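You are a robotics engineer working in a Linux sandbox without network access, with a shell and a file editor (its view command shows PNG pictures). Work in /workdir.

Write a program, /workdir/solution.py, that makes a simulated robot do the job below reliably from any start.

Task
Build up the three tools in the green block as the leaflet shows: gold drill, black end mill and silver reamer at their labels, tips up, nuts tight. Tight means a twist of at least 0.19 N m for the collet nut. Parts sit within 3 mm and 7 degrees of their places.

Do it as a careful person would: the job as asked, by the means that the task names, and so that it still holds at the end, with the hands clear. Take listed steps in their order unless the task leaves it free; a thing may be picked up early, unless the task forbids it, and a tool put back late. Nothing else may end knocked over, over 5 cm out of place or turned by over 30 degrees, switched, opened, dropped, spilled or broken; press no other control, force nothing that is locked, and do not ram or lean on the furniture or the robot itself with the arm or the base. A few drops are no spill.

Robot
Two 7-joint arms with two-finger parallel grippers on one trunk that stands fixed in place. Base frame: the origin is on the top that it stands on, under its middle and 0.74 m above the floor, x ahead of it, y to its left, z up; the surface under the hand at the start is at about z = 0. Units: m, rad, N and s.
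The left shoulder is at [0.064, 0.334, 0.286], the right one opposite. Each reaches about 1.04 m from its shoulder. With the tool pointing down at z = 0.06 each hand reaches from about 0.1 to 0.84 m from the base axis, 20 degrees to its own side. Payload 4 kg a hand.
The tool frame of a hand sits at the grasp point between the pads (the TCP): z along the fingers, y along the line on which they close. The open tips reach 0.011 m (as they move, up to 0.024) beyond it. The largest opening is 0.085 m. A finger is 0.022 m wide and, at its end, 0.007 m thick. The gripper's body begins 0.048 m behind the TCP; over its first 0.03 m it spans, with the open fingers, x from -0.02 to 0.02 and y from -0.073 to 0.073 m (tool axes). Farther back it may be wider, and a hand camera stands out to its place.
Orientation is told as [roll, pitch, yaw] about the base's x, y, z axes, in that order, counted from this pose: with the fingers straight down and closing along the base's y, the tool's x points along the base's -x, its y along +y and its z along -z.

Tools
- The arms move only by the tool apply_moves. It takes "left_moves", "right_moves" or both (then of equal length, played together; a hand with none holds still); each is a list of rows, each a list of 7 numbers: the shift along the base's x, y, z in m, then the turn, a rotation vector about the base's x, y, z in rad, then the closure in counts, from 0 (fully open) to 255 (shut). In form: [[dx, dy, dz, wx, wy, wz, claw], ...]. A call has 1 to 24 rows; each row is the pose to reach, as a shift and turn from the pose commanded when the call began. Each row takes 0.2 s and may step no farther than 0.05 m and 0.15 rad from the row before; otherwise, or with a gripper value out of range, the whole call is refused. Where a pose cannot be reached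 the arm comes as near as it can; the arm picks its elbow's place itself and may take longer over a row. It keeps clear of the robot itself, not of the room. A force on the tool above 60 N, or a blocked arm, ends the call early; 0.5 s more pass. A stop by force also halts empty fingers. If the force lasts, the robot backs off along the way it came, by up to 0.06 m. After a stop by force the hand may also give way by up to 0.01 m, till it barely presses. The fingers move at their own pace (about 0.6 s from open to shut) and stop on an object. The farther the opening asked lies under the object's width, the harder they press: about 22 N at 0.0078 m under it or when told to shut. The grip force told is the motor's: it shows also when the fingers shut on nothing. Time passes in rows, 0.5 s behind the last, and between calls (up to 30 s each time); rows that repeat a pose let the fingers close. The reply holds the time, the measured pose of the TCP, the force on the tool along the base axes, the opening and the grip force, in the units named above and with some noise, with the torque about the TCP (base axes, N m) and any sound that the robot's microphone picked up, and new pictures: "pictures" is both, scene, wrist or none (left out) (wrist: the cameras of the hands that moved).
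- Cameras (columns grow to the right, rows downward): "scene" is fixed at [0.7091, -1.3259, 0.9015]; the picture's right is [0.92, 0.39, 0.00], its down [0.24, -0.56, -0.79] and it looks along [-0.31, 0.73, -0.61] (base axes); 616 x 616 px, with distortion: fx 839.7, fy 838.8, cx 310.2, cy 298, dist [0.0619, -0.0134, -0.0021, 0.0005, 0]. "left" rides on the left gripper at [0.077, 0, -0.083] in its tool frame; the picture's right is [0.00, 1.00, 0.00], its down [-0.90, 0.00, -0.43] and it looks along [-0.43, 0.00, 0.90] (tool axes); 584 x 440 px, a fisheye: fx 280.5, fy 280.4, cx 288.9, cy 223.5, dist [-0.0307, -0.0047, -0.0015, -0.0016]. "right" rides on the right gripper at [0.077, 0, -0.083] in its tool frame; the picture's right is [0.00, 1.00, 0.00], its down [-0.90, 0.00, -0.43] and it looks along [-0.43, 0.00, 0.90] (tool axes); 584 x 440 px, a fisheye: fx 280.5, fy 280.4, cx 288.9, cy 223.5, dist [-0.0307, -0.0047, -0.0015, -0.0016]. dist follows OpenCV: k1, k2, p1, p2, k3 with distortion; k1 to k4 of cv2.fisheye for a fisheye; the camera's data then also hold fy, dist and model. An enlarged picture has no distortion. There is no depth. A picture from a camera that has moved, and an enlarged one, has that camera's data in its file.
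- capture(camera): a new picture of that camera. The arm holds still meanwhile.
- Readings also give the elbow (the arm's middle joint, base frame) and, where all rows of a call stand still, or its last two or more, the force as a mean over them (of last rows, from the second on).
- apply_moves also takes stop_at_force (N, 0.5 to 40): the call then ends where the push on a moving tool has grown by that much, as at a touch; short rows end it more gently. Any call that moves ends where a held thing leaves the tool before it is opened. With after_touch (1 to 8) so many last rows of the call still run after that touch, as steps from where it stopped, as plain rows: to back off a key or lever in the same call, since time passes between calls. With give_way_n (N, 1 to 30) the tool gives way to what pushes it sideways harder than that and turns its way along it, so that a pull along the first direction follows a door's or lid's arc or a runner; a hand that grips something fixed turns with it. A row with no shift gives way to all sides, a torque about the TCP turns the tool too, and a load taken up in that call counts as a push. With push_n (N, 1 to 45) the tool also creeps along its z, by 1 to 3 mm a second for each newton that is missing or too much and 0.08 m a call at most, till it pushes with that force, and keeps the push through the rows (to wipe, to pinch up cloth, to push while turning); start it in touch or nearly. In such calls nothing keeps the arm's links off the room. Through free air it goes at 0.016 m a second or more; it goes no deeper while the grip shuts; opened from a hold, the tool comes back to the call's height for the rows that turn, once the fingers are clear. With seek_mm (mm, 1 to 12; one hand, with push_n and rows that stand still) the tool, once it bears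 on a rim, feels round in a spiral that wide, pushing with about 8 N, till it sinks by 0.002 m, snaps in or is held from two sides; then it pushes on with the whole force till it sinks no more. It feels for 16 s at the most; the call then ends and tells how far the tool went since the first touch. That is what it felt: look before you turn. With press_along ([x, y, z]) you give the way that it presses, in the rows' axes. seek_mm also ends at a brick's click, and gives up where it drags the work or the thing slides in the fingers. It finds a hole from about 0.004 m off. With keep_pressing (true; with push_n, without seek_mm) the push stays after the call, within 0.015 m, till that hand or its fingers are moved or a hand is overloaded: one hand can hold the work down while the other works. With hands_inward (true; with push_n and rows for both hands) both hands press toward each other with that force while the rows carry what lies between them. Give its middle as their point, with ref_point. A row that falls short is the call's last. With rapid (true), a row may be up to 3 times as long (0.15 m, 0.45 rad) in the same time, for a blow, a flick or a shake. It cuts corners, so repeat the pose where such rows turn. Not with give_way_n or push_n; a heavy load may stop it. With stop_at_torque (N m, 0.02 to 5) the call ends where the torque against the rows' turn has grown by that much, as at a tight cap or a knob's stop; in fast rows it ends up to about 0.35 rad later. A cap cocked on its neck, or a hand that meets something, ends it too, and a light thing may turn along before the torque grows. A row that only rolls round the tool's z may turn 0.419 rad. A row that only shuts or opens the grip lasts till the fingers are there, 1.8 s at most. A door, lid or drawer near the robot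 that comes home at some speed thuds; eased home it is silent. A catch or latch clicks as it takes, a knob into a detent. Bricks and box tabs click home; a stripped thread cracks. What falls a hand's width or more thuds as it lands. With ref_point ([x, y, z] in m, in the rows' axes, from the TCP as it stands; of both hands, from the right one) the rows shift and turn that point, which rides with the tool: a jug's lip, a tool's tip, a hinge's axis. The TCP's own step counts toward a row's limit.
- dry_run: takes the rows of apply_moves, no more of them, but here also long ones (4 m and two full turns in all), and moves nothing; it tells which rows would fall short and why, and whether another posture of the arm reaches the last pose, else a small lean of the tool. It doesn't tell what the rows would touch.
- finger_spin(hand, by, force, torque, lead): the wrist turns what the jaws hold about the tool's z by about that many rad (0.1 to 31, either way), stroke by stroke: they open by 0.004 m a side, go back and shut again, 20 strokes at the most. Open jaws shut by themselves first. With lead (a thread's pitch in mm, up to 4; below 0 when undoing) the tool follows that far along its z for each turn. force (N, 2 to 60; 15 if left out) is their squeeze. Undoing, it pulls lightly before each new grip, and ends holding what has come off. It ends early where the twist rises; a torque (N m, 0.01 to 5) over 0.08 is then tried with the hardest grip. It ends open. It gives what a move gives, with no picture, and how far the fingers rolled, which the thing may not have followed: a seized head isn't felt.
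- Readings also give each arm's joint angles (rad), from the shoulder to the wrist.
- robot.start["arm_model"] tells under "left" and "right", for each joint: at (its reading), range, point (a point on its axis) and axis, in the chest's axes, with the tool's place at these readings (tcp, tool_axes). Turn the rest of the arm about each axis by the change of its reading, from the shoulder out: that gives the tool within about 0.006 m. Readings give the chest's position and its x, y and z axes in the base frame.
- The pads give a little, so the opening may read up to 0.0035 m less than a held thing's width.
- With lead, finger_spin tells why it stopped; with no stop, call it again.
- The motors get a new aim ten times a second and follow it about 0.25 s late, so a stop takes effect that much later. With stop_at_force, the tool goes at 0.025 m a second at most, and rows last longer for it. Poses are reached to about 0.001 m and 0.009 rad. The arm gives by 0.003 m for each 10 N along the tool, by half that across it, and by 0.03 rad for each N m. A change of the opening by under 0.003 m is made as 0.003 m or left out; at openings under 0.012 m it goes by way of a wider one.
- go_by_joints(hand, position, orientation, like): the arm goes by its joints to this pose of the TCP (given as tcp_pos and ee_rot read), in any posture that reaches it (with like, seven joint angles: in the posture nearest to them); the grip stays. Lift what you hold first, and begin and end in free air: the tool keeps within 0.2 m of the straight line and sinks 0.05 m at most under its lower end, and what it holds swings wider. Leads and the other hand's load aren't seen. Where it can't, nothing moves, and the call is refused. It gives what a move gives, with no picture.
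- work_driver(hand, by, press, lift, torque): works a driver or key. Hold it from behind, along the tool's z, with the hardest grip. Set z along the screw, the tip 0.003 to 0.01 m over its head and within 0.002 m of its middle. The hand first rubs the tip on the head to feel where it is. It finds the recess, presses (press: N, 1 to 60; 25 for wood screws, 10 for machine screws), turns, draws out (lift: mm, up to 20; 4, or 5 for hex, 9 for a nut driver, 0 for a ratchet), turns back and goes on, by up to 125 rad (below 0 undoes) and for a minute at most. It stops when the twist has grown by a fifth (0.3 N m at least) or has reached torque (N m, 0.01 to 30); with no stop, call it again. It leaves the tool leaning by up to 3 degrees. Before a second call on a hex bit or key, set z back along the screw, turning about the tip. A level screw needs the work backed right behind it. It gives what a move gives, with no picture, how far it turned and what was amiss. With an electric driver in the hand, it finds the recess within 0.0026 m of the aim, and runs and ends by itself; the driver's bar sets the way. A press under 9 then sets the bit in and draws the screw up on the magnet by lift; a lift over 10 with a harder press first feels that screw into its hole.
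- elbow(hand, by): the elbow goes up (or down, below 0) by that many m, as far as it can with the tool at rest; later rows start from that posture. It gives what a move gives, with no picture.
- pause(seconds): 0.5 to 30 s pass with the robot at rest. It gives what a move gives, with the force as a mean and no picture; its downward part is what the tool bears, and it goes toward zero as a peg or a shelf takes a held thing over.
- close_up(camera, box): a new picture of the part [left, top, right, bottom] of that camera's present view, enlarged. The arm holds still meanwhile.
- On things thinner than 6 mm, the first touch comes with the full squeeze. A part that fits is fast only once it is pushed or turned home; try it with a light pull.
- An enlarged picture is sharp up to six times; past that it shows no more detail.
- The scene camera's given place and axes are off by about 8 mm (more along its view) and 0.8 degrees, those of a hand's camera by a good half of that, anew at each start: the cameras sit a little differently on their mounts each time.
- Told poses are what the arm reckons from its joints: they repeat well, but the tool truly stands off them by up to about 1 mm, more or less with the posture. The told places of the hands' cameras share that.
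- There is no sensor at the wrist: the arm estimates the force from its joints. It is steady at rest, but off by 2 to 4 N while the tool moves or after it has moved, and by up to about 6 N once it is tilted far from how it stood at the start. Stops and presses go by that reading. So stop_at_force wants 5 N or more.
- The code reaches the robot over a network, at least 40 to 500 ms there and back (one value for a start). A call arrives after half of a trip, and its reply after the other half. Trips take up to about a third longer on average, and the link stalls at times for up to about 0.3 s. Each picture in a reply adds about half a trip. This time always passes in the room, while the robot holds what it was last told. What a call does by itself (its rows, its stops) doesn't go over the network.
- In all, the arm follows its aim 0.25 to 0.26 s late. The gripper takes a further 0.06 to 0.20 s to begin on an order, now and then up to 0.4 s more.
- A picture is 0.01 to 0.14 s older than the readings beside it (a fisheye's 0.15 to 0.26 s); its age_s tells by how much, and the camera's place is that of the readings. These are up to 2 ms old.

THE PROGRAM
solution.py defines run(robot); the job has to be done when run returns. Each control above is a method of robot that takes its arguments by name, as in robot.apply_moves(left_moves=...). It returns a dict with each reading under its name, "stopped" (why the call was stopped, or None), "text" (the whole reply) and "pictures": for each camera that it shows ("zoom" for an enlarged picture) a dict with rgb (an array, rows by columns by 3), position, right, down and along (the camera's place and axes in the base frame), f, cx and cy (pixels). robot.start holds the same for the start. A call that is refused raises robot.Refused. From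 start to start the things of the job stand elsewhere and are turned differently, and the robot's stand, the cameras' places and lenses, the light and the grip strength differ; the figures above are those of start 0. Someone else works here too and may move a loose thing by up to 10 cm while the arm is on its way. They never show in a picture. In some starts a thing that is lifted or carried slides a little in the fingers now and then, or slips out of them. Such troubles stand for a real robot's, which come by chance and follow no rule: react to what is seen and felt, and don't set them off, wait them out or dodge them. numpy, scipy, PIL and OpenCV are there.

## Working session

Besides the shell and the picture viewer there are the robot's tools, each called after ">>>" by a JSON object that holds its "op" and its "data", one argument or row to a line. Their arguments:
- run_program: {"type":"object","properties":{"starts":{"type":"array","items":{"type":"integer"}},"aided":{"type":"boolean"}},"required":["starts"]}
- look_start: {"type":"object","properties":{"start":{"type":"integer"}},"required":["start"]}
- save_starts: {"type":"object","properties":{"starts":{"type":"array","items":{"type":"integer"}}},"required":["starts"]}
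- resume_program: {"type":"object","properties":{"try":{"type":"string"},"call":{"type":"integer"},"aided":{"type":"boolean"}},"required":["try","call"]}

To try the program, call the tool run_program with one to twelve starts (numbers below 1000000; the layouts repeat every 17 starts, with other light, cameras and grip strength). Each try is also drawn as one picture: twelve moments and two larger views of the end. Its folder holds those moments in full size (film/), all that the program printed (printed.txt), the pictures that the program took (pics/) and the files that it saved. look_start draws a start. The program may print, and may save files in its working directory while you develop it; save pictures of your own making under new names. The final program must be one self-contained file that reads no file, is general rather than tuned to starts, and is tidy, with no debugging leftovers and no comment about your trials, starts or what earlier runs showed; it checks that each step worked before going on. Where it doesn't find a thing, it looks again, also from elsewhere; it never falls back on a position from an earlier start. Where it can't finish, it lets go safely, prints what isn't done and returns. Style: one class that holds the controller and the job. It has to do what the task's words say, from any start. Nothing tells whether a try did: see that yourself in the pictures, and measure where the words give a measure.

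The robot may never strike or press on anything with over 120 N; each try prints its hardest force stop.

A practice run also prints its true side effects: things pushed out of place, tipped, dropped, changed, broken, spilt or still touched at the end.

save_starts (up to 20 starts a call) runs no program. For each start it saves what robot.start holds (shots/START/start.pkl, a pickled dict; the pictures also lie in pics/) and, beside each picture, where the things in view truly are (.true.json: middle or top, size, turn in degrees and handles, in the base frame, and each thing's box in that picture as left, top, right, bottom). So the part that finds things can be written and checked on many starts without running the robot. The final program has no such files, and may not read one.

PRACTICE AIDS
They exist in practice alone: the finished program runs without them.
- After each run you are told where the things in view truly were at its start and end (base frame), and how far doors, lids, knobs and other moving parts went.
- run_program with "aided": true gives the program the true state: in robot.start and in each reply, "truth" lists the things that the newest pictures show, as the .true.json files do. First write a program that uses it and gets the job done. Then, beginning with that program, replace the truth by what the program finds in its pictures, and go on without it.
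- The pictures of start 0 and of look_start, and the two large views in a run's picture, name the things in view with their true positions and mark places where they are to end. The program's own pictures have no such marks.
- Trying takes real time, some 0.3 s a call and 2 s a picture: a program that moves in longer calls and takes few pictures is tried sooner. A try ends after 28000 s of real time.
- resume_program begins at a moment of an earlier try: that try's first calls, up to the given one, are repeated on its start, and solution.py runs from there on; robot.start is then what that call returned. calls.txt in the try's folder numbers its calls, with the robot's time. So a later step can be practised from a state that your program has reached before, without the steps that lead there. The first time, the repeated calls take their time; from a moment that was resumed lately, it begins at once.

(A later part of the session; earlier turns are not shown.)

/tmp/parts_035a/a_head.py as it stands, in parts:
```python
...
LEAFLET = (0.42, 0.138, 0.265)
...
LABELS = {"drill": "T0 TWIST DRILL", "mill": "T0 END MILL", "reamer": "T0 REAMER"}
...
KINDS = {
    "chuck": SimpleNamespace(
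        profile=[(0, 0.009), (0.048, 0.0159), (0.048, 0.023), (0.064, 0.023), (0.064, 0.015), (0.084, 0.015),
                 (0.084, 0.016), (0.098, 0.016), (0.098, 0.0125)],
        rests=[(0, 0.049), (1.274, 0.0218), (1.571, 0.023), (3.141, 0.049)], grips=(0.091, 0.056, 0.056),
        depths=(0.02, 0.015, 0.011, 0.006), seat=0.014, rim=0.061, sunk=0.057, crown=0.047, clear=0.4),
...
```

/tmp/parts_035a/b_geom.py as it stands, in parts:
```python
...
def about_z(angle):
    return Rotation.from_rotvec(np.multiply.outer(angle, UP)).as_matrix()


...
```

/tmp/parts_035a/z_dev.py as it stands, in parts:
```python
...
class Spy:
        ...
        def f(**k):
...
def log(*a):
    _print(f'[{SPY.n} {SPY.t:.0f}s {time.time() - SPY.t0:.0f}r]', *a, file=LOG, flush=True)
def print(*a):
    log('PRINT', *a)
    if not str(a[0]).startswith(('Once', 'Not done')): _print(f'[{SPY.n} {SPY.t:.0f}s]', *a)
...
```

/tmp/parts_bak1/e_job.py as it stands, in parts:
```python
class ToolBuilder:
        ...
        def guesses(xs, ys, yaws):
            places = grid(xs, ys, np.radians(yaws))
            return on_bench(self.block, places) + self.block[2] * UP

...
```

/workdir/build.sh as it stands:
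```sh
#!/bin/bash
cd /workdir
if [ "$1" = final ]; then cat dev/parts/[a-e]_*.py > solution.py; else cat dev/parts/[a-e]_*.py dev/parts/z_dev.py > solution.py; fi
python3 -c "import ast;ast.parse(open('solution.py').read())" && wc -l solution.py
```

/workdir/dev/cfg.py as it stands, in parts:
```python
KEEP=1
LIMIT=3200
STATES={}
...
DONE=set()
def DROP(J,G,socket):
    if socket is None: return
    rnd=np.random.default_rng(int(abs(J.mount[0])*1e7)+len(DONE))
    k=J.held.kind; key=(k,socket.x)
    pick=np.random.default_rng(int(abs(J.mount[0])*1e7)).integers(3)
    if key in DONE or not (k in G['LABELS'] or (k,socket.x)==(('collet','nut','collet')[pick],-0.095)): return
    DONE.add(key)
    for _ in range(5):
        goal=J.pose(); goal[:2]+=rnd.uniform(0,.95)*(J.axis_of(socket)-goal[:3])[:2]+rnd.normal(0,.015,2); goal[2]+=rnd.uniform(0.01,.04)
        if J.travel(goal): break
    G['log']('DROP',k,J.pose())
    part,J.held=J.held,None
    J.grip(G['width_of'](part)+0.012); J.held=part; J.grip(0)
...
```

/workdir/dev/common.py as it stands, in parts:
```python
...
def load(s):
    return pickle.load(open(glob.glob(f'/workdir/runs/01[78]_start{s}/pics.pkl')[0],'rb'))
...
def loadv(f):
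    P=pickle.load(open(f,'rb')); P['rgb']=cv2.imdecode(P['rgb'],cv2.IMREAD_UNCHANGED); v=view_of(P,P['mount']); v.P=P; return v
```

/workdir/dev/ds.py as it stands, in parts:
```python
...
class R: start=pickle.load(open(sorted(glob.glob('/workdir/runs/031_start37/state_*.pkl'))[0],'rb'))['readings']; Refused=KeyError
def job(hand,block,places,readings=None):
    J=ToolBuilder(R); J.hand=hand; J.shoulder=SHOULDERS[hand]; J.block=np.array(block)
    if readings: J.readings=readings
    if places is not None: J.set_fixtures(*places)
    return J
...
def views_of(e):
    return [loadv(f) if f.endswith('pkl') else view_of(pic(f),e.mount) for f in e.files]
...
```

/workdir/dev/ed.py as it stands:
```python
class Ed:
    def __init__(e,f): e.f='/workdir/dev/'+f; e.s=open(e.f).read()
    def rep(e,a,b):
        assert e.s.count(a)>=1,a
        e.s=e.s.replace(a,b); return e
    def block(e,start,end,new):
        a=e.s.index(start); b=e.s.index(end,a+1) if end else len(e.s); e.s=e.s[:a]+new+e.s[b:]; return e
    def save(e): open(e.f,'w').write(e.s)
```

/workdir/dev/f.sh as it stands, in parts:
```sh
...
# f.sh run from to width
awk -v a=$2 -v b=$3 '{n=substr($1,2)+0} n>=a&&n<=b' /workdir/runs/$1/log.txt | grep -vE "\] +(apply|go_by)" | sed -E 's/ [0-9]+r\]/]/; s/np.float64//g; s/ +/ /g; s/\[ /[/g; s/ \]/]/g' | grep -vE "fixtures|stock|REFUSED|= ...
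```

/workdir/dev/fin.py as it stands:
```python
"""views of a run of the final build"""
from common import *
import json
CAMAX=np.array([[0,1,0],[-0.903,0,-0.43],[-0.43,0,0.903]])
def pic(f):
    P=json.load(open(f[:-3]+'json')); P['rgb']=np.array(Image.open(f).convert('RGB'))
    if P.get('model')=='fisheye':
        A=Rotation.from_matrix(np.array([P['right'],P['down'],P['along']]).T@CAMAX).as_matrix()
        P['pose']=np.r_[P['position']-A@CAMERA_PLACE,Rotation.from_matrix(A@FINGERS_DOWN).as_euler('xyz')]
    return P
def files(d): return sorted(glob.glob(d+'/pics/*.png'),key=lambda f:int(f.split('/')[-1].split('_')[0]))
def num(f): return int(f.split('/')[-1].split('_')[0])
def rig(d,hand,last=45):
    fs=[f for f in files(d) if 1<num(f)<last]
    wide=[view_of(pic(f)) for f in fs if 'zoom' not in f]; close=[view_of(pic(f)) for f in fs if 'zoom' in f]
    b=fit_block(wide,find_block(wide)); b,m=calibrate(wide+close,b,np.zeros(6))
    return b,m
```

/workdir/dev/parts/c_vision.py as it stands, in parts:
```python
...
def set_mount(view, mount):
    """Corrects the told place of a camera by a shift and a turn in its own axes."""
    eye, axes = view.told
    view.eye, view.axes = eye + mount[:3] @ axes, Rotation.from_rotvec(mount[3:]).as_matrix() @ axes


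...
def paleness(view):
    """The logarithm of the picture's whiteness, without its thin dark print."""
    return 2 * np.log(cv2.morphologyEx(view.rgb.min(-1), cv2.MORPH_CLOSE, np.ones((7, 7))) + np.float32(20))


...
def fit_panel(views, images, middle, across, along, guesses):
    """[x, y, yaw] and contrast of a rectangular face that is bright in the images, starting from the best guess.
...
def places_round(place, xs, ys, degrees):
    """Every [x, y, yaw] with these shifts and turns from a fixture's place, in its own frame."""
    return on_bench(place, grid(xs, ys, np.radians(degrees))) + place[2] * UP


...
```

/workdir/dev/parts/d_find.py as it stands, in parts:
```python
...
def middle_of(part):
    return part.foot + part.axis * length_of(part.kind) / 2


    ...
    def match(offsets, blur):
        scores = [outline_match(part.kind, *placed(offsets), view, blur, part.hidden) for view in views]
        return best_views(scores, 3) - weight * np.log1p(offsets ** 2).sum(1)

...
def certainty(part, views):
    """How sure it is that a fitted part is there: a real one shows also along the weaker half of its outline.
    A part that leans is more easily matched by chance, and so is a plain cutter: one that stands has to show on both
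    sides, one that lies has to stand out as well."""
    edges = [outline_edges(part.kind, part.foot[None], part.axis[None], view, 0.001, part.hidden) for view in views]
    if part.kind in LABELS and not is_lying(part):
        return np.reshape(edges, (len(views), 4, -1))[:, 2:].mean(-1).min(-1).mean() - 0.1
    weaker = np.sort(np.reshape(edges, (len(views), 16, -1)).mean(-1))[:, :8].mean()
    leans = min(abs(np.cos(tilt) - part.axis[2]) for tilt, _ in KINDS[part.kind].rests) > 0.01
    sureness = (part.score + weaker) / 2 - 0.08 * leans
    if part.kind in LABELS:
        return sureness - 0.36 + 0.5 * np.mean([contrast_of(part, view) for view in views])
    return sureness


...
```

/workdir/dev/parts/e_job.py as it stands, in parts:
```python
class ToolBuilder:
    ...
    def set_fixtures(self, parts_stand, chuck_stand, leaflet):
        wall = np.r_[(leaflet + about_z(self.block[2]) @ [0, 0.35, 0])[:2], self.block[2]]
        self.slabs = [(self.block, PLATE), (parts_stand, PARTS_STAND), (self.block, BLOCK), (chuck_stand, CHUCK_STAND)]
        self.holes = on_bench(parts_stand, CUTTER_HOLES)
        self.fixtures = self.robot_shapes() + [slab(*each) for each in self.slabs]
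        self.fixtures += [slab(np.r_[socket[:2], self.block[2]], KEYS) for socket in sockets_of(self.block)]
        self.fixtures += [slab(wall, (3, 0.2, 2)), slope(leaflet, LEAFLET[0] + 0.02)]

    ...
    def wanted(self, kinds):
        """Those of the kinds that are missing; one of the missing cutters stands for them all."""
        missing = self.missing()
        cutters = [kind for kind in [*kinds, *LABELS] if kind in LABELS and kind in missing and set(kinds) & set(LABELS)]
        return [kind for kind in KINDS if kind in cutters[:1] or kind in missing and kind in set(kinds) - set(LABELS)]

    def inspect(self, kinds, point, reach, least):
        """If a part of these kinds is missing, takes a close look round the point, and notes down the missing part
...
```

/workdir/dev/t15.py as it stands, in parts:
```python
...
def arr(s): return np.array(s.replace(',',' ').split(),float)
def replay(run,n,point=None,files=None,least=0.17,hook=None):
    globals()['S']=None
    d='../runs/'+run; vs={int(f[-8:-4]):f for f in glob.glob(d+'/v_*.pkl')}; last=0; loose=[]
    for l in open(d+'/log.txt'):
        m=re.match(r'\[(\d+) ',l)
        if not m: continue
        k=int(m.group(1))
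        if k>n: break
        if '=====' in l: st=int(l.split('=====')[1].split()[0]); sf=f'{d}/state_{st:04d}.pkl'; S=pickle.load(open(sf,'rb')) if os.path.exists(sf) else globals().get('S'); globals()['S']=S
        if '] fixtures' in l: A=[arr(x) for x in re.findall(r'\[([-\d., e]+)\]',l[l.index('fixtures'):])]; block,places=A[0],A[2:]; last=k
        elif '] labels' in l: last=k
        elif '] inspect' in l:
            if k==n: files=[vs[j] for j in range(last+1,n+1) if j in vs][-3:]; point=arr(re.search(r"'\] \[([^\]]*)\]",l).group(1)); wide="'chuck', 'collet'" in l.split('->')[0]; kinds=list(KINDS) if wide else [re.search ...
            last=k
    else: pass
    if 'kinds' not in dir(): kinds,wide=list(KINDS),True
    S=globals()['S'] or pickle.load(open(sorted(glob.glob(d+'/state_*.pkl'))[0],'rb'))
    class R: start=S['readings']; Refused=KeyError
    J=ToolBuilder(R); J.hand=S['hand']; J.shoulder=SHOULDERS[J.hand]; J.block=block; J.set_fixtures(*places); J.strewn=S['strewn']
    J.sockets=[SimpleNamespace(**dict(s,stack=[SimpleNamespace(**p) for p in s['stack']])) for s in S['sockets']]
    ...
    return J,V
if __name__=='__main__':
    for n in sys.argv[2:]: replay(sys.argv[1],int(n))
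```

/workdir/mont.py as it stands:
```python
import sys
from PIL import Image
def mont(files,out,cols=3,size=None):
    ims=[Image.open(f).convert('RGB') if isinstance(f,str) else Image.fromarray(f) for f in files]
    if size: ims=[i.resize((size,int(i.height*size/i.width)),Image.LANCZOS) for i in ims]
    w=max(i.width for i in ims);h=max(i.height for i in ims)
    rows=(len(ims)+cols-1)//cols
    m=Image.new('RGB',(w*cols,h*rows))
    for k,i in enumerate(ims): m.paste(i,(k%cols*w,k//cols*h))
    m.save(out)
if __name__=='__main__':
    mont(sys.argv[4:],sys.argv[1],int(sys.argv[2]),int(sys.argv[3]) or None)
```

View /tmp/a.png

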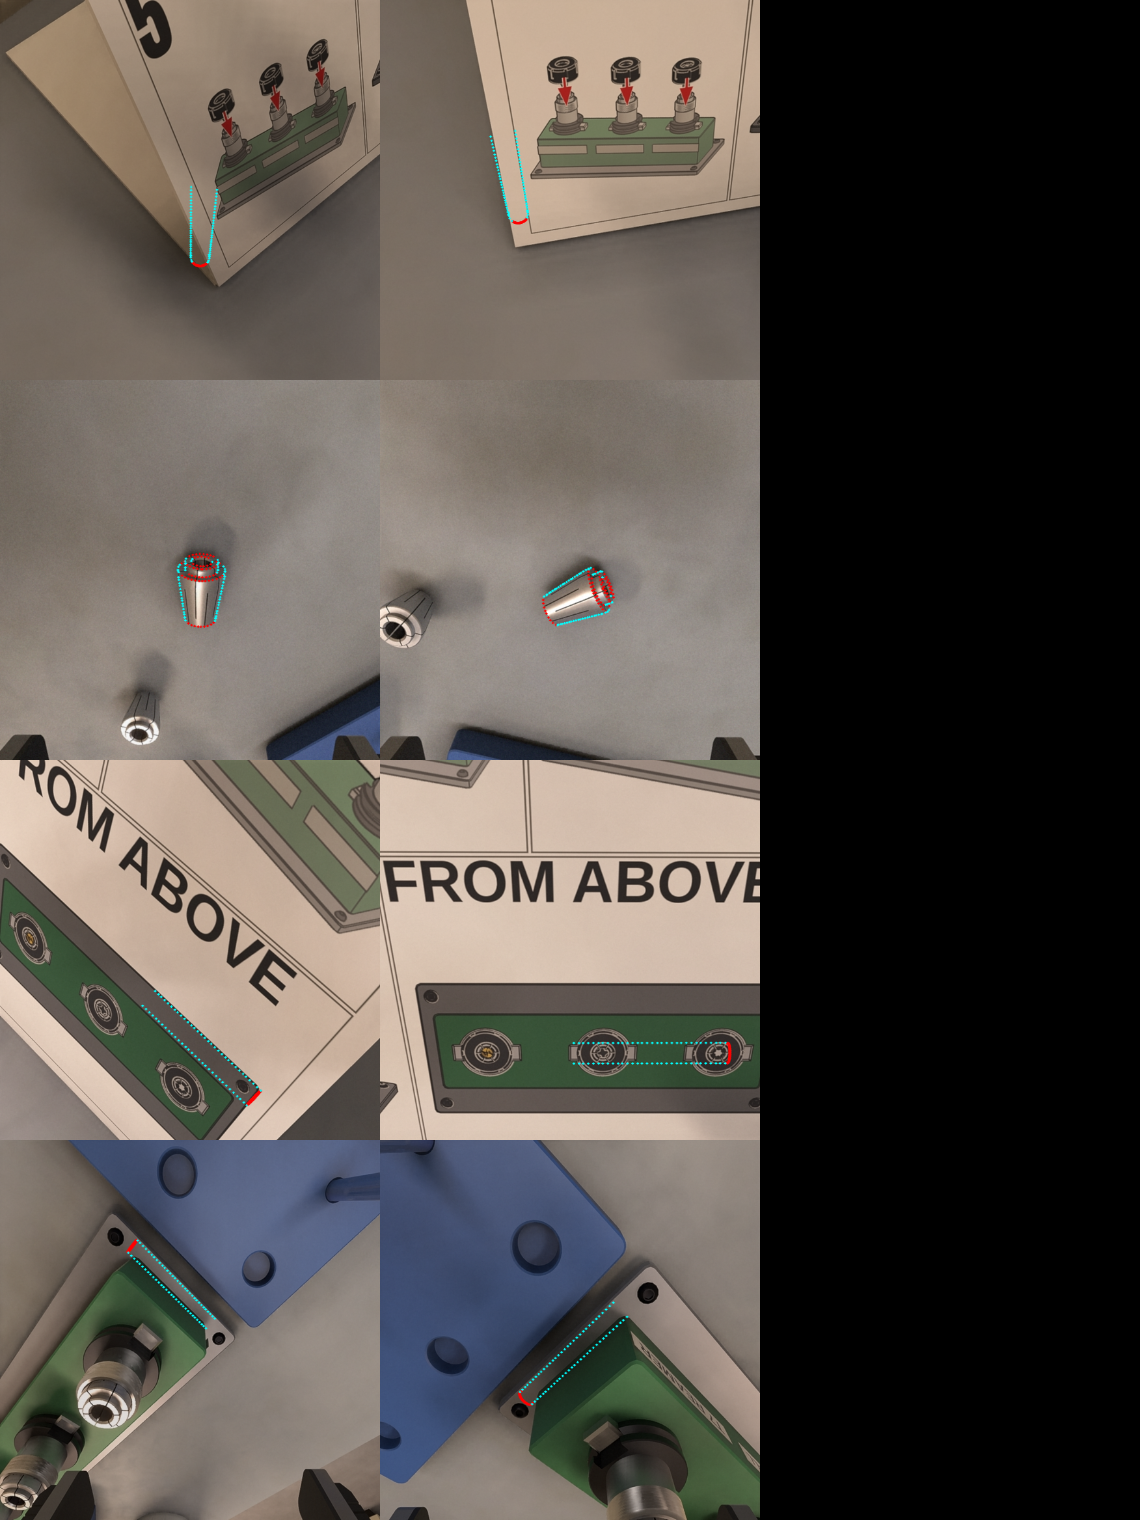

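```bash
cd /workdir/dev; cat > h4.py <<'EOF'
import glob,re,os,numpy as np
from scipy.spatial.transform import Rotation as R
np.set_printoptions(precision=0,suppress=True,linewidth=220)
num=lambda s:np.array([float(x) for x in re.findall(r'-?\d+\.?\d*(?:e-?\d+)?',s)])
for d in sorted(glob.glob('../runs/03[14]*_start*')+glob.glob('../runs/026*_start*')):
    out=[]
    for l in open(d+'/log.txt'):
        if ' fixtures ' in l:
            a=re.findall(r'array\(\[(.*?)\]\)',l); b=num(re.findall(r'\[(.*?)\]',l)[1]); pl=num(a[2]); M=R.from_rotvec([0,0,b[2]]).as_matrix()
            out.append(np.r_[((pl-b)@M)[:2]*1e3,np.degrees(pl[2]-b[2])])
    print(d[8:],*out[:14])
EOF
python3 h4.py; grep -l "start112" *.py; cat ds2.py | head -40; grep -n "leaflet\|Leaflet" ../shots/8/*.true.json | head -3
```

```text
026_start11 [-36. 231.  -0.] [-35. 232.  -0.]
026_start14 [-48. 196.   1.]
026_start15 [ 53. 208.   4.] [ 53. 208.   4.] [ 53. 208.   4.] [ 53. 208.   4.] [ 53. 208.   4.]
026_start21 [-99. 214.   8.] [-100.  213.    8.] [-99. 215.   8.] [-100.  213.    8.] [-101.  213.    8.]
026_start22 [-94. 199.  -2.]
026_start26 [-90. 219.  -5.] [-91. 219.  -5.] [-88. 223.  -5.] [-91. 220.  -5.]
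026_start27 [ 50. 222.  -9.] [ 53. 222.  -9.]
026_start8 [ 22. 212.  -1.]
031_start11 [-35. 232.  -0.]
031_start15 [ 53. 207.   4.]
031_start21 [-100.  214.    8.] [-98. 215.   8.]
031_start26 [-91. 219.  -5.] [-89. 218.  -5.] [-90. 219.  -5.] [-92. 220.  -5.]
031_start37 [ 38. 231.  -4.] [119.  59.   6.] [ 39. 230.  -4.] [ 39. 231.  -4.] [ 39. 230.  -4.]
031_start38 [-99. 215.   8.] [-101.  213.    8.] [-100.  215.    8.] [-101.  213.    8.] [-97. 215.   8.]
031_start39 [-97. 200.  -2.] [-96. 198.  -2.] [-98. 198.  -2.] [-97. 198.  -2.]
031_start43 [-89. 218.  -5.] [-91. 219.  -5.] [-91. 219.  -5.]
031_start44 [ 51. 222.  -9.] [ 52. 222.  -8.]
031_start50 [ 40. 215.  -5.]
034_start102 [ 63. 213.  10.] [ 63. 214.  10.] [ 64. 212.  11.] [ 65. 214.  10.] [ 64. 213.  10.] [ 63. 213.  10.] [ 64. 213.  11.]
034_start110 [ 21. 212.  -1.] [ 22. 211.  -1.] [ 22. 212.  -1.] [-180.   74.   -8.] [ 20. 212.  -0.] [ 20. 213.  -0.] [ 21. 213.  -1.] [-188.   74.  -10.] [ 20. 219.   1.] [ 21. 220.   1.] [ 23. 220.   1.] [ 22. 219.   1.] [ 20. 219.   1.] [ 21. 220.   1.]
034_start120 [ 26. 206.  -3.] [ 25. 207.  -4.] [ 26. 206.  -3.] [ 25. 206.  -3.] [ 25. 206.  -4.] [ 25. 207.  -4.] [ 26. 206.  -3.] [ 26. 206.  -4.] [ 25. 207.  -4.] [ 25. 207.  -4.] [ 26. 205.  -3.]
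034_start203 [ 41. 215.  -5.] [ 40. 217.  -5.] [ 40. 216.  -5.] [ 41. 217.  -5.] [ 39. 216.  -5.]
034_start207 [ 39. 231.  -5.] [ 39. 232.  -4.] [ 40. 231.  -4.] [ 39. 232.  -5.] [ 40. 231.  -4.] [ 39. 232.  -4.] [ 39. 230.  -4.] [ 40. 231.  -4.]
034_start208 [-99. 214.   8.] [-99. 214.   8.] [-98. 214.   8.] [-97. 214.   8.] [-98. 214.   8.] [-98. 214.   8.] [-100.  213.    8.] [-96. 216.   8.] [-98. 214.   8.] [-99. 213.   8.] [-98. 214.   8.] [-96. 215.   8.]
034_start209 [-97. 199.  -2.] [-97. 199.  -2.] [-96. 197.  -2.] [-96. 200.  -2.] [-95. 198.  -2.] [-95. 199.  -2.]
034_start213 [-90. 219.  -5.] [-90. 220.  -5.] [-90. 218.  -5.] [-91. 219.  -5.] [-89. 218.  -5.] [-89. 219.  -5.] [-91. 218.  -5.] [-91. 219.  -5.] [-90. 219.  -5.] [-90. 219.  -5.]
ds2.py
t12.py
t13.py
t14.py
from ds import *
E=[e for e in pickle.load(open('ds.pkl','rb')) if not e.tag.startswith('033')]
T110=[('chuck',[0.204,-0.335,0.049],0),('collet',[0.619,-0.446,0.018],0),('drill',[0.417,-0.54,0.044],0),('chuck',[0.406,-0.229,0.049],0),('collet',[0.324,-0.161,0.018],0),('mill',[0.462,-0.484,0.041],0),('chuck',[0.258,-0.118,0.049],0),('collet',[0.591,-0.573,0.018],0),('reamer',[0.372,-0.596,0.046],0),('nut',[0.417,-0.633,0.035],0),('nut',[0.462,-0.577,0.035],0),('nut',[0.507,-0.521,0.035],0)]
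T112=[('chuck',[0.23,-0.202,0.063],0),('chuck',[0.364,-0.336,0.063],0),('chuck',[0.297,-0.269,0.063],0),('reamer',[0.455,-0.345,0.005],90),('nut',[0.444,-0.546,0.035],0),('nut',[0.513,-0.523,0.035],0),('nut',[0.581,-0.5,0.035],0)]
for d,hand,first,last,T,like in [('../runs/033_start110','right',42,180,T110,'031_start39'),('../runs/033_start112','right',633,1100,T112,'031_start39')]:
        b,m=rig(d,hand,41); rd=pickle.load(open(sorted(glob.glob(f'../runs/{like}/state_*.pkl'))[0],'rb'))['readings']
        J=job(hand,b,None,rd); got=[]; sf=J.set_fixtures; J.set_fixtures=lambda *a:(got.append(a),sf(*a))
        J.map_fixtures([view_of(pic(f),m) for f in files(d) if 1<num(f)<31 and 'zoom' not in f])
        cur=None
        for f in files(d):
            if not first<=num(f)<last or 'zoom' not in f: cur=None; continue
            P=json.load(open(f[:-3]+'json')); P['rgb']=np.zeros((2,2,3),np.uint8); v=make_view(P,m); w,h=Image.open(f).size
            ray=np.r_[(np.array([w,h])/2-v.centre)/v.focal,1]@v.axes; aim=v.eye+ray*(v.eye[2]-0.015)/-ray[2]
            if cur and len(cur.files)<3 and np.linalg.norm(aim-cur.last)<0.035: cur.files.append(f); cur.last=aim
            else: cur=SimpleNamespace(files=[f],hand=hand,readings=rd,block=b,places=got[0],point=aim,last=aim,reach=0.036,mount=m,truth=[(k,np.array(c),t) for k,c,t in T],tag=d[8:]+f':{num(f)}',found=None); E.append(cur)
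pickle.dump(E,open('ds.pkl','wb')); print(len(E),Counter((len(e.files),e.found) for e in E))
for e in E:
    L=[(k,c.round(3),t) for k,c,t in e.truth if t>20 and np.linalg.norm((c-e.point)[:2])<.05]
    if L: print(e.tag,len(e.files),e.found,L[0])grep: ../shots/8/*.true.json: No such file or directory
```

```bash
cd /workdir/dev; cat > t23.py <<'EOF'
from t15 import *
def surveys(run):
    d='../runs/'+run; vs={int(f[-8:-4]):f for f in glob.glob(d+'/v_*.pkl')}; last=0
    for l in open(d+'/log.txt'):
        m=re.match(r'\[(\d+) ',l)
        if not m: continue
        k=int(m.group(1))
        if '=====' in l or '] inspect' in l: last=k
        if '] fixtures' in l:
            A=[arr(x) for x in re.findall(r'\[([-\d., e]+)\]',l[l.index('fixtures'):])]
            F=[vs[j] for j in range(last+1,k+1) if j in vs]; last=k
            yield k,A,F
if __name__=='__main__':
  for run in sys.argv[1:]:
    for k,A,F in list(surveys(run))[:9]:
        V=[loadv(f) for f in F]; V=[v for v in V if v.fisheye is not None]
        if len(V)<3: continue
        for v in V: set_mount(v,A[1])
        b=A[0]; face=np.array(LEAFLET)*[0,.5,.5]; I=[paleness(v) for v in V]; out=[]
        for y in (0.08,0.17,0.26):
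            p,c=fit_panel(V,I,face,[LEAFLET[0]/2,0,0],face,places_round(b,np.arange(-.3,.3,.03),y+np.arange(0,.09,.02),np.arange(-20,21,8)))
            out.append(f"{(((p-b)@about_z(b[2]))[:2]*1e3).round()} {c:.3f}")
        print(run,k,len(V),out,flush=True)
EOF
python3 t23.py 034_start110 031_start37 034_start102 034_start120
```

```text
034_start110 24 8 ['[-187.  118.] 0.045', '[ 21. 212.] 0.150', '[ 62. 296.] 0.050']
034_start110 199 8 ['[-171.   77.] 0.053', '[ 22. 211.] 0.129', '[ 48. 304.] 0.037']
034_start110 247 8 ['[-252.   84.] 0.052', '[ 22. 211.] 0.165', '[ 22. 300.] 0.035']
034_start110 303 8 ['[-179.   73.] 0.052', '[ 21. 211.] 0.121', '[ 57. 294.] 0.043']
034_start110 442 8 ['[-185.   80.] 0.045', '[ 20. 212.] 0.140', '[ 65. 306.] 0.045']
034_start110 477 8 ['[ 1. 62.] 0.064', '[ 20. 213.] 0.122', '[ 47. 307.] 0.038']
034_start110 533 8 ['[-248.   87.] 0.047', '[ 21. 213.] 0.164', '[ 26. 254.] 0.054']
034_start110 605 8 ['[-166.   79.] 0.044', '[ 23. 213.] 0.128', '[ 56. 294.] 0.043']
034_start110 730 8 ['[-188.   80.] 0.043', '[ 20. 219.] 0.140', '[ 20. 314.] 0.043']
031_start37 24 8 ['[165.  73.] 0.079', '[ 38. 231.] 0.177', '[ 40. 331.] 0.057']
031_start37 184 8 ['[119.  59.] 0.074', '[ 36. 234.] 0.135', '[ 26. 333.] 0.029']
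031_start37 356 8 ['[-59.  65.] 0.044', '[ 39. 230.] 0.215', '[ 41. 321.] 0.062']
031_start37 419 8 ['[56. 60.] 0.071', '[ 39. 231.] 0.135', '[ 32. 321.] 0.044']
031_start37 471 8 ['[239.  69.] 0.065', '[ 39. 230.] 0.169', '[-111.  244.] 0.077']
034_start102 24 8 ['[-278.   83.] 0.048', '[ 63. 213.] 0.143', '[ 44. 275.] 0.043']
034_start102 201 8 ['[-207.   66.] 0.039', '[ 63. 214.] 0.146', '[ 45. 276.] 0.049']
034_start102 289 8 ['[-251.   73.] 0.051', '[ 64. 212.] 0.168', '[ 37. 282.] 0.044']
034_start102 327 8 ['[-183.   78.] 0.051', '[ 65. 214.] 0.138', '[ 23. 316.] 0.030']
034_start102 395 8 ['[-168.   70.] 0.059', '[ 64. 213.] 0.151', '[ 21. 300.] 0.033']
034_start102 543 8 ['[-210.   80.] 0.034', '[ 63. 213.] 0.144', '[ 14. 301.] 0.035']
034_start102 655 8 ['[-251.   72.] 0.054', '[ 64. 212.] 0.173', '[ 39. 283.] 0.046']
034_start120 25 8 ['[ 26. 206.] 0.192', '[ 26. 206.] 0.192', '[ 29. 286.] 0.062']
034_start120 215 8 ['[-220.   74.] 0.050', '[ 25. 207.] 0.135', '[ 39. 294.] 0.036']
034_start120 321 8 ['[-271.   79.] 0.040', '[ 26. 206.] 0.217', '[ -9. 273.] 0.039']
034_start120 385 8 ['[-182.   75.] 0.048', '[ 25. 206.] 0.173', '[-12. 288.] 0.040']
034_start120 538 8 ['[-266.   83.] 0.057', '[ 25. 206.] 0.180', '[ 32. 274.] 0.042']
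034_start120 683 8 ['[-219.   73.] 0.053', '[ 26. 207.] 0.131', '[ 33. 290.] 0.034']
034_start120 816 8 ['[-272.   85.] 0.045', '[ 26. 206.] 0.220', '[ -9. 274.] 0.047']
034_start120 901 8 ['[-222.   81.] 0.051', '[ 26. 206.] 0.174', '[-12. 287.] 0.041']
034_start120 1000 8 ['[-265.   85.] 0.048', '[ 25. 206.] 0.183', '[ 38. 284.] 0.046']
```

```bash
cd /workdir/dev; python3 - <<'EOF'
from ed import Ed
e=Ed('parts/e_job.py')
e.block('''        face = np.array(LEAFLET) * [0, 0.5, 0.5]
''','''    def set_fixtures(''','''        face, pale = np.array(LEAFLET) * [0, 0.5, 0.5], [paleness(view) for view in views]
        fits = [fit_panel(views, pale, face, [LEAFLET[0] / 2, 0, 0], face,
                          guesses(np.arange(-0.3, 0.3, 0.03), first + np.arange(0, 0.06, 0.02), np.arange(-20, 21, 8)))
                for first in (0.1, 0.16, 0.22, 0.28)]
        self.set_fixtures(*places, max(fits, key=lambda fit: fit[1])[0])

''')
e.save()
EOF
sed -e 's/pl=num(a\[2\])/pl=num(a[1])/; s/np.degrees(pl\[2\]-b\[2\])/np.degrees(pl[2]-b[2])%180/' h4.py > h5.py; python3 h5.py | cut -c1-250; cat t14.py
```

```text
026_start11 [-279.  -38.  180.] [-279.  -39.  179.]
026_start14 [-282.  -39.    0.]
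026_start15 [-279.  -38.  180.] [-278.  -38.  180.] [-278.  -38.  180.] [-278.  -38.  180.] [-278.  -38.  180.]
026_start21 [-281.  -37.  180.] [-282.  -39.    0.] [-278.  -39.    1.] [-279.  -39.    0.] [-281.  -40.    1.]
026_start22 [-280.  -38.  180.]
026_start26 [-229.  -27.   34.] [-229.  -27.   34.] [-231.  -30.   33.] [-230.  -27.   33.]
026_start27 [-282.  -39.  180.] [-282.  -39.  179.]
026_start8 [-279.  -38.    0.]
031_start11 [-278.  -38.    0.]
031_start15 [-279.  -39.  180.]
031_start21 [-280.  -38.    0.] [-278.  -38.  180.]
031_start26 [-229.  -26.   34.] [-231.  -29.   33.] [-230.  -28.   33.] [-230.  -27.   33.]
031_start37 [-279.  -39.  180.] [-277.  -39.    0.] [-278.  -38.  180.] [-278.  -39.  180.] [-278.  -39.  180.]
031_start38 [-278.  -38.    1.] [-281.  -39.  180.] [-279.  -38.  180.] [-281.  -39.    0.] [-279.  -39.    1.]
031_start39 [-279.  -39.    1.] [-281.  -39.  180.] [-281.  -39.  180.] [-281.  -39.  180.]
031_start43 [-231.  -29.   32.] [-231.  -29.   33.] [-230.  -27.   33.]
031_start44 [-281.  -38.  180.] [-277.  -39.    0.]
031_start50 [-279.  -39.  179.]
034_start102 [-280.  -39.  180.] [-277.  -40.    0.] [-279.  -40.  180.] [-279.  -40.  180.] [-279.  -40.  179.] [-277.  -40.    0.] [-279.  -39.  180.]
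034_start110 [-281.  -39.  180.] [-280.  -39.  180.] [-281.  -38.  180.] [-281.  -39.    0.] [-281.  -40.    0.] [-278.  -39.  180.] [-281.  -38.  180.] [-280.  -40.  180.] [-280.  -40.    0.] [-278.  -39.  180.] [-281.  -39.  180.] [-281.  -39.    0
034_start120 [-277.  -39.    0.] [-277.  -40.    0.] [-278.  -39.    0.] [-279.  -40.  180.] [-279.  -39.  180.] [-277.  -39.    0.] [-278.  -40.    0.] [-278.  -40.  179.] [-279.  -39.  180.] [-277.  -39.    0.] [-278.  -40.    0.]
034_start203 [-279.  -38.  179.] [-278.  -41.  180.] [-279.  -38.  179.] [-279.  -40.  180.] [-280.  -38.    0.]
034_start207 [-279.  -39.  180.] [-278.  -40.  180.] [-280.  -38.  180.] [-280.  -40.  180.] [-279.  -39.  180.] [-278.  -40.    0.] [-279.  -39.  180.] [-280.  -40.  180.]
034_start208 [-281.  -39.    0.] [-277.  -38.    0.] [-279.  -37.  179.] [-277.  -39.    0.] [-278.  -38.  180.] [-277.  -38.    0.] [-279.  -38.  179.] [-277.  -38.    0.] [-278.  -38.  180.] [-277.  -38.    1.] [-280.  -37.  180.] [-277.  -38.    0
034_start209 [-281.  -39.    0.] [-278.  -39.    0.] [-278.  -38.  180.] [-279.  -39.  180.] [-279.  -39.  179.] [-278.  -39.    0.]
034_start213 [-229.  -27.   34.] [-228.  -29.   34.] [-228.  -28.   34.] [-228.  -28.   33.] [-228.  -27.   34.] [-230.  -29.   33.] [-229.  -28.   34.] [-228.  -27.   34.] [-228.  -27.   34.] [-228.  -28.   34.]
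from ds import *
def surveys(d):
    S=[];cur=[]
    for f in files(d):
        if num(f)<2: continue
        if 'zoom' not in f:
            if cur and num(f)-num(cur[-1])>12: S.append(cur); cur=[]
            cur.append(f)
    return S+[cur]
ims=[]
for d,T,ks in [('../runs/033_start112',[0.455,-0.345,0],None),('../runs/032_start102',[0.285,-0.393,0],None)]:
    b,m=rig(d,'right',41); rd=pickle.load(open(sorted(glob.glob(f'../runs/031_start39/state_*.pkl'))[0],'rb'))['readings']
    S=surveys(d); print([num(s[0]) for s in S])
    J=job('right',b,None,rd); J.strewn=True; J.map_fixtures([view_of(pic(f),m) for f in S[0]])
    for x in (0,-.095,.095): J.loose.append(make_part('chuck',on_bench(b,[x,0,0.014])))
    spots=J.spots_round(b,1.25,.6)+.012*UP; loc=((spots-b*[1,1,0])@about_z(b[2]))[:,:2]; ij=np.rint((loc+[.625,.3])/.003).astype(int)
    t=np.rint(((np.array(T)-b*[1,1,0])@about_z(b[2]))[:2]/.003+[.625/.003,100]).astype(int)
    def cv(s):
        V=[view_of(pic(f),m) for f in s]; return carving(V,[oddness(v) for v in V],spots)
    old=cv(S[-5]); 
    for s in S[-4:-2]:
        new=cv(s)
        row=[]
        for M in (new,new-old):
            im=np.zeros((201,418),np.float32); im[ij[:,1],ij[:,0]]=M; im=cv2.applyColorMap(np.uint8(np.clip(im/.15,0,1)*255),cv2.COLORMAP_JET)[...,::-1].copy()
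            cv2.circle(im,t,16,(255,255,255),1); ims.append(im)
mont(ims,'/tmp/m.png',2,750)
```

```bash
cd /workdir/dev; cat > t24.py <<'EOF'
"""ds.pkl inspections with a cutter wanted"""
from ds import *
import common
E=pickle.load(open('ds.pkl','rb')); E=[e for e in E if e.reach>.02 and len(e.files)>1]
for e in E[int(sys.argv[1])::2]:
    L=[(k,c,t) for k,c,t in e.truth if k in LABELS and t>20 and np.linalg.norm((c-e.point)[:2])<.05]
    if not L and (not e.tag.startswith('033_start112') or any(np.linalg.norm((c-e.point)[:2])<.06 for k,c,t in e.truth)): continue
    J=job(e.hand,e.block,e.places,e.readings); J.strewn=True; J.missing=lambda:[L[0][0] if L else 'reamer']
    it=iter(views_of(e)); J.look_at=lambda *a,**k:next(it,None)
    C=[];c0=common.certainty; common.certainty=lambda p,views:(C.append((len(views),round(float(c0(p,views)),2))),c0(p,views))[1]
    J.inspect(list(KINDS),e.point,.036,.17); common.certainty=c0
    print('T' if L else 'F',e.tag,len(e.files),[max(c for n,c in C if n==k) for k in sorted({n for n,c in C})],[(p.kind,round(1e3*np.linalg.norm(middle_of(p)-L[0][1])) if L else 'FALSE',p.axis[2].round(2)) for p in J.loose],flush=True)
EOF
(timeout 550 python3 t24.py 0 > /tmp/o1.txt 2>&1 &) ; timeout 550 python3 t24.py 1 > /tmp/o2.txt 2>&1; sleep 5; sort /tmp/o1.txt /tmp/o2.txt | sed 's/np.float64//g'
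```

```text
F 033_start112:1008 2 [-0.08] []
F 033_start112:640 2 [0.23, -0.0] []
F 033_start112:645 2 [0.02] []
F 033_start112:808 2 [0.08] []
F 033_start112:813 2 [0.04] []
F 033_start112:875 2 [-0.06] []
F 033_start112:902 2 [-0.01] []
F 033_start112:981 2 [0.01] []
T 033_start112:1025 2 [0.56, 0.53] [('reamer', 1, (-0.0))]
T 033_start112:1029 2 [0.38, 0.62] [('reamer', 1, (-0.0))]
T 033_start112:636 2 [0.7, 0.63] [('reamer', 2, (0.0))]
T 033_start112:692 2 [0.57, 0.55] [('reamer', 2, (-0.0))]
T 033_start112:831 2 [0.65, 0.63] [('reamer', 1, (0.0))]
T 033_start112:866 2 [0.57, 0.61] [('reamer', 2, (0.0))]
T 033_start112:912 3 [0.5, 0.51] [('reamer', 2, (0.0))]
T 033_start112:967 2 [0.71, 0.65] [('reamer', 2, (0.0))]
```

```bash
cd /workdir/dev; sed -i 's/return sureness - 0.36 + 0.5/return sureness - 0.46 + 0.5/' parts/d_find.py; python3 - <<'EOF'
s=open('cfg.py').read()
a=s.index("    k=J.held.kind; key"); b=s.index("    DONE.add(key)")
s=s[:a]+'''    k=J.held.kind; key=('cutter' if k in G['LABELS'] else k,socket.x)
    r=np.random.default_rng(int(abs(J.mount[0])*1e7)); xs=[0,-0.095,0.095]
    picks=[('cutter',xs[r.integers(3)]),(['chuck','collet','nut'][r.integers(3)],xs[r.integers(3)])]
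    if key in DONE or key not in picks: return
'''+s[b:]
s=s.replace('LIMIT=3200','LIMIT=2300').replace("rnd.uniform(0,.95)","rnd.uniform(0,1.0)").replace("rnd.uniform(0.01,.04)","rnd.uniform(0.0,.03)")
open('cfg.py','w').write(s)
EOF
cd ..; ./build.sh; awk 'length>120' dev/parts/[a-e]*.py; cd dev; timeout 300 python3 mock.py 3 2>&1 | tail -4 | cut -c1-200; rm -f ../runs/034_start{203,213,120}/v_*.pkl.none
```

```text
1719 solution.py
        cutters = [kind for kind in [*kinds, *LABELS] if kind in LABELS and kind in missing and set(kinds) & set(LABELS)]
  -0.10   stroke lean 0 n 22 [sim 100 cpu 0.3]
  +0.10  nut at [0.   0.13] tilt 0 rp [ -0. -10.] lean -10 gap 3.3  drop 0.0 room 0.035 [sim 43 cpu 1.7]
  +0.10   stroke lean 0 n 16 [sim 113 cpu 0.2]
  total sim 872 calls 421 gos 56
```

```bash
cd /workdir/dev; python3 - <<'EOF'
from ed import Ed
e=Ed('parts/e_job.py')
e.block('    def wanted(self','    def inspect(','''    def wanted(self, kinds):
        """Those of the kinds that are missing; any one of the missing cutters stands for them all."""
        missing, asked = self.missing(), [kind for kind in kinds if kind in LABELS]
        cutters = [kind for kind in [*asked, *LABELS] if asked and kind in missing]
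        return [kind for kind in KINDS if kind in cutters[:1] or kind in missing and kind in set(kinds) - set(LABELS)]

''')
e.save()
EOF
cd ..; ./build.sh; awk 'length>120' dev/parts/[a-e]*.py; cd dev; python3 t15.py 034_start120 71 853
```

```text
1719 solution.py
034_start120 71 views 1 used 1 true reamer [0.365, -0.567, 0.046] 0 -> [('drill', 0.018, array([-0.3,  1.4, -2. ]))] [(1, 0.51, 'drill', 0.018, 1.0)] 0.9s
034_start120 853 views 3 used 2 true twist drill [0.27, -0.248, 0.1] 0 -> [('drill', 0.0, array([-1.5,  0. ,  1. ]))] [(1, 0.39, 'drill', 0.0, 1.0), (2, 0.31, 'drill', 0.0, 1.0)] 1.7s
```

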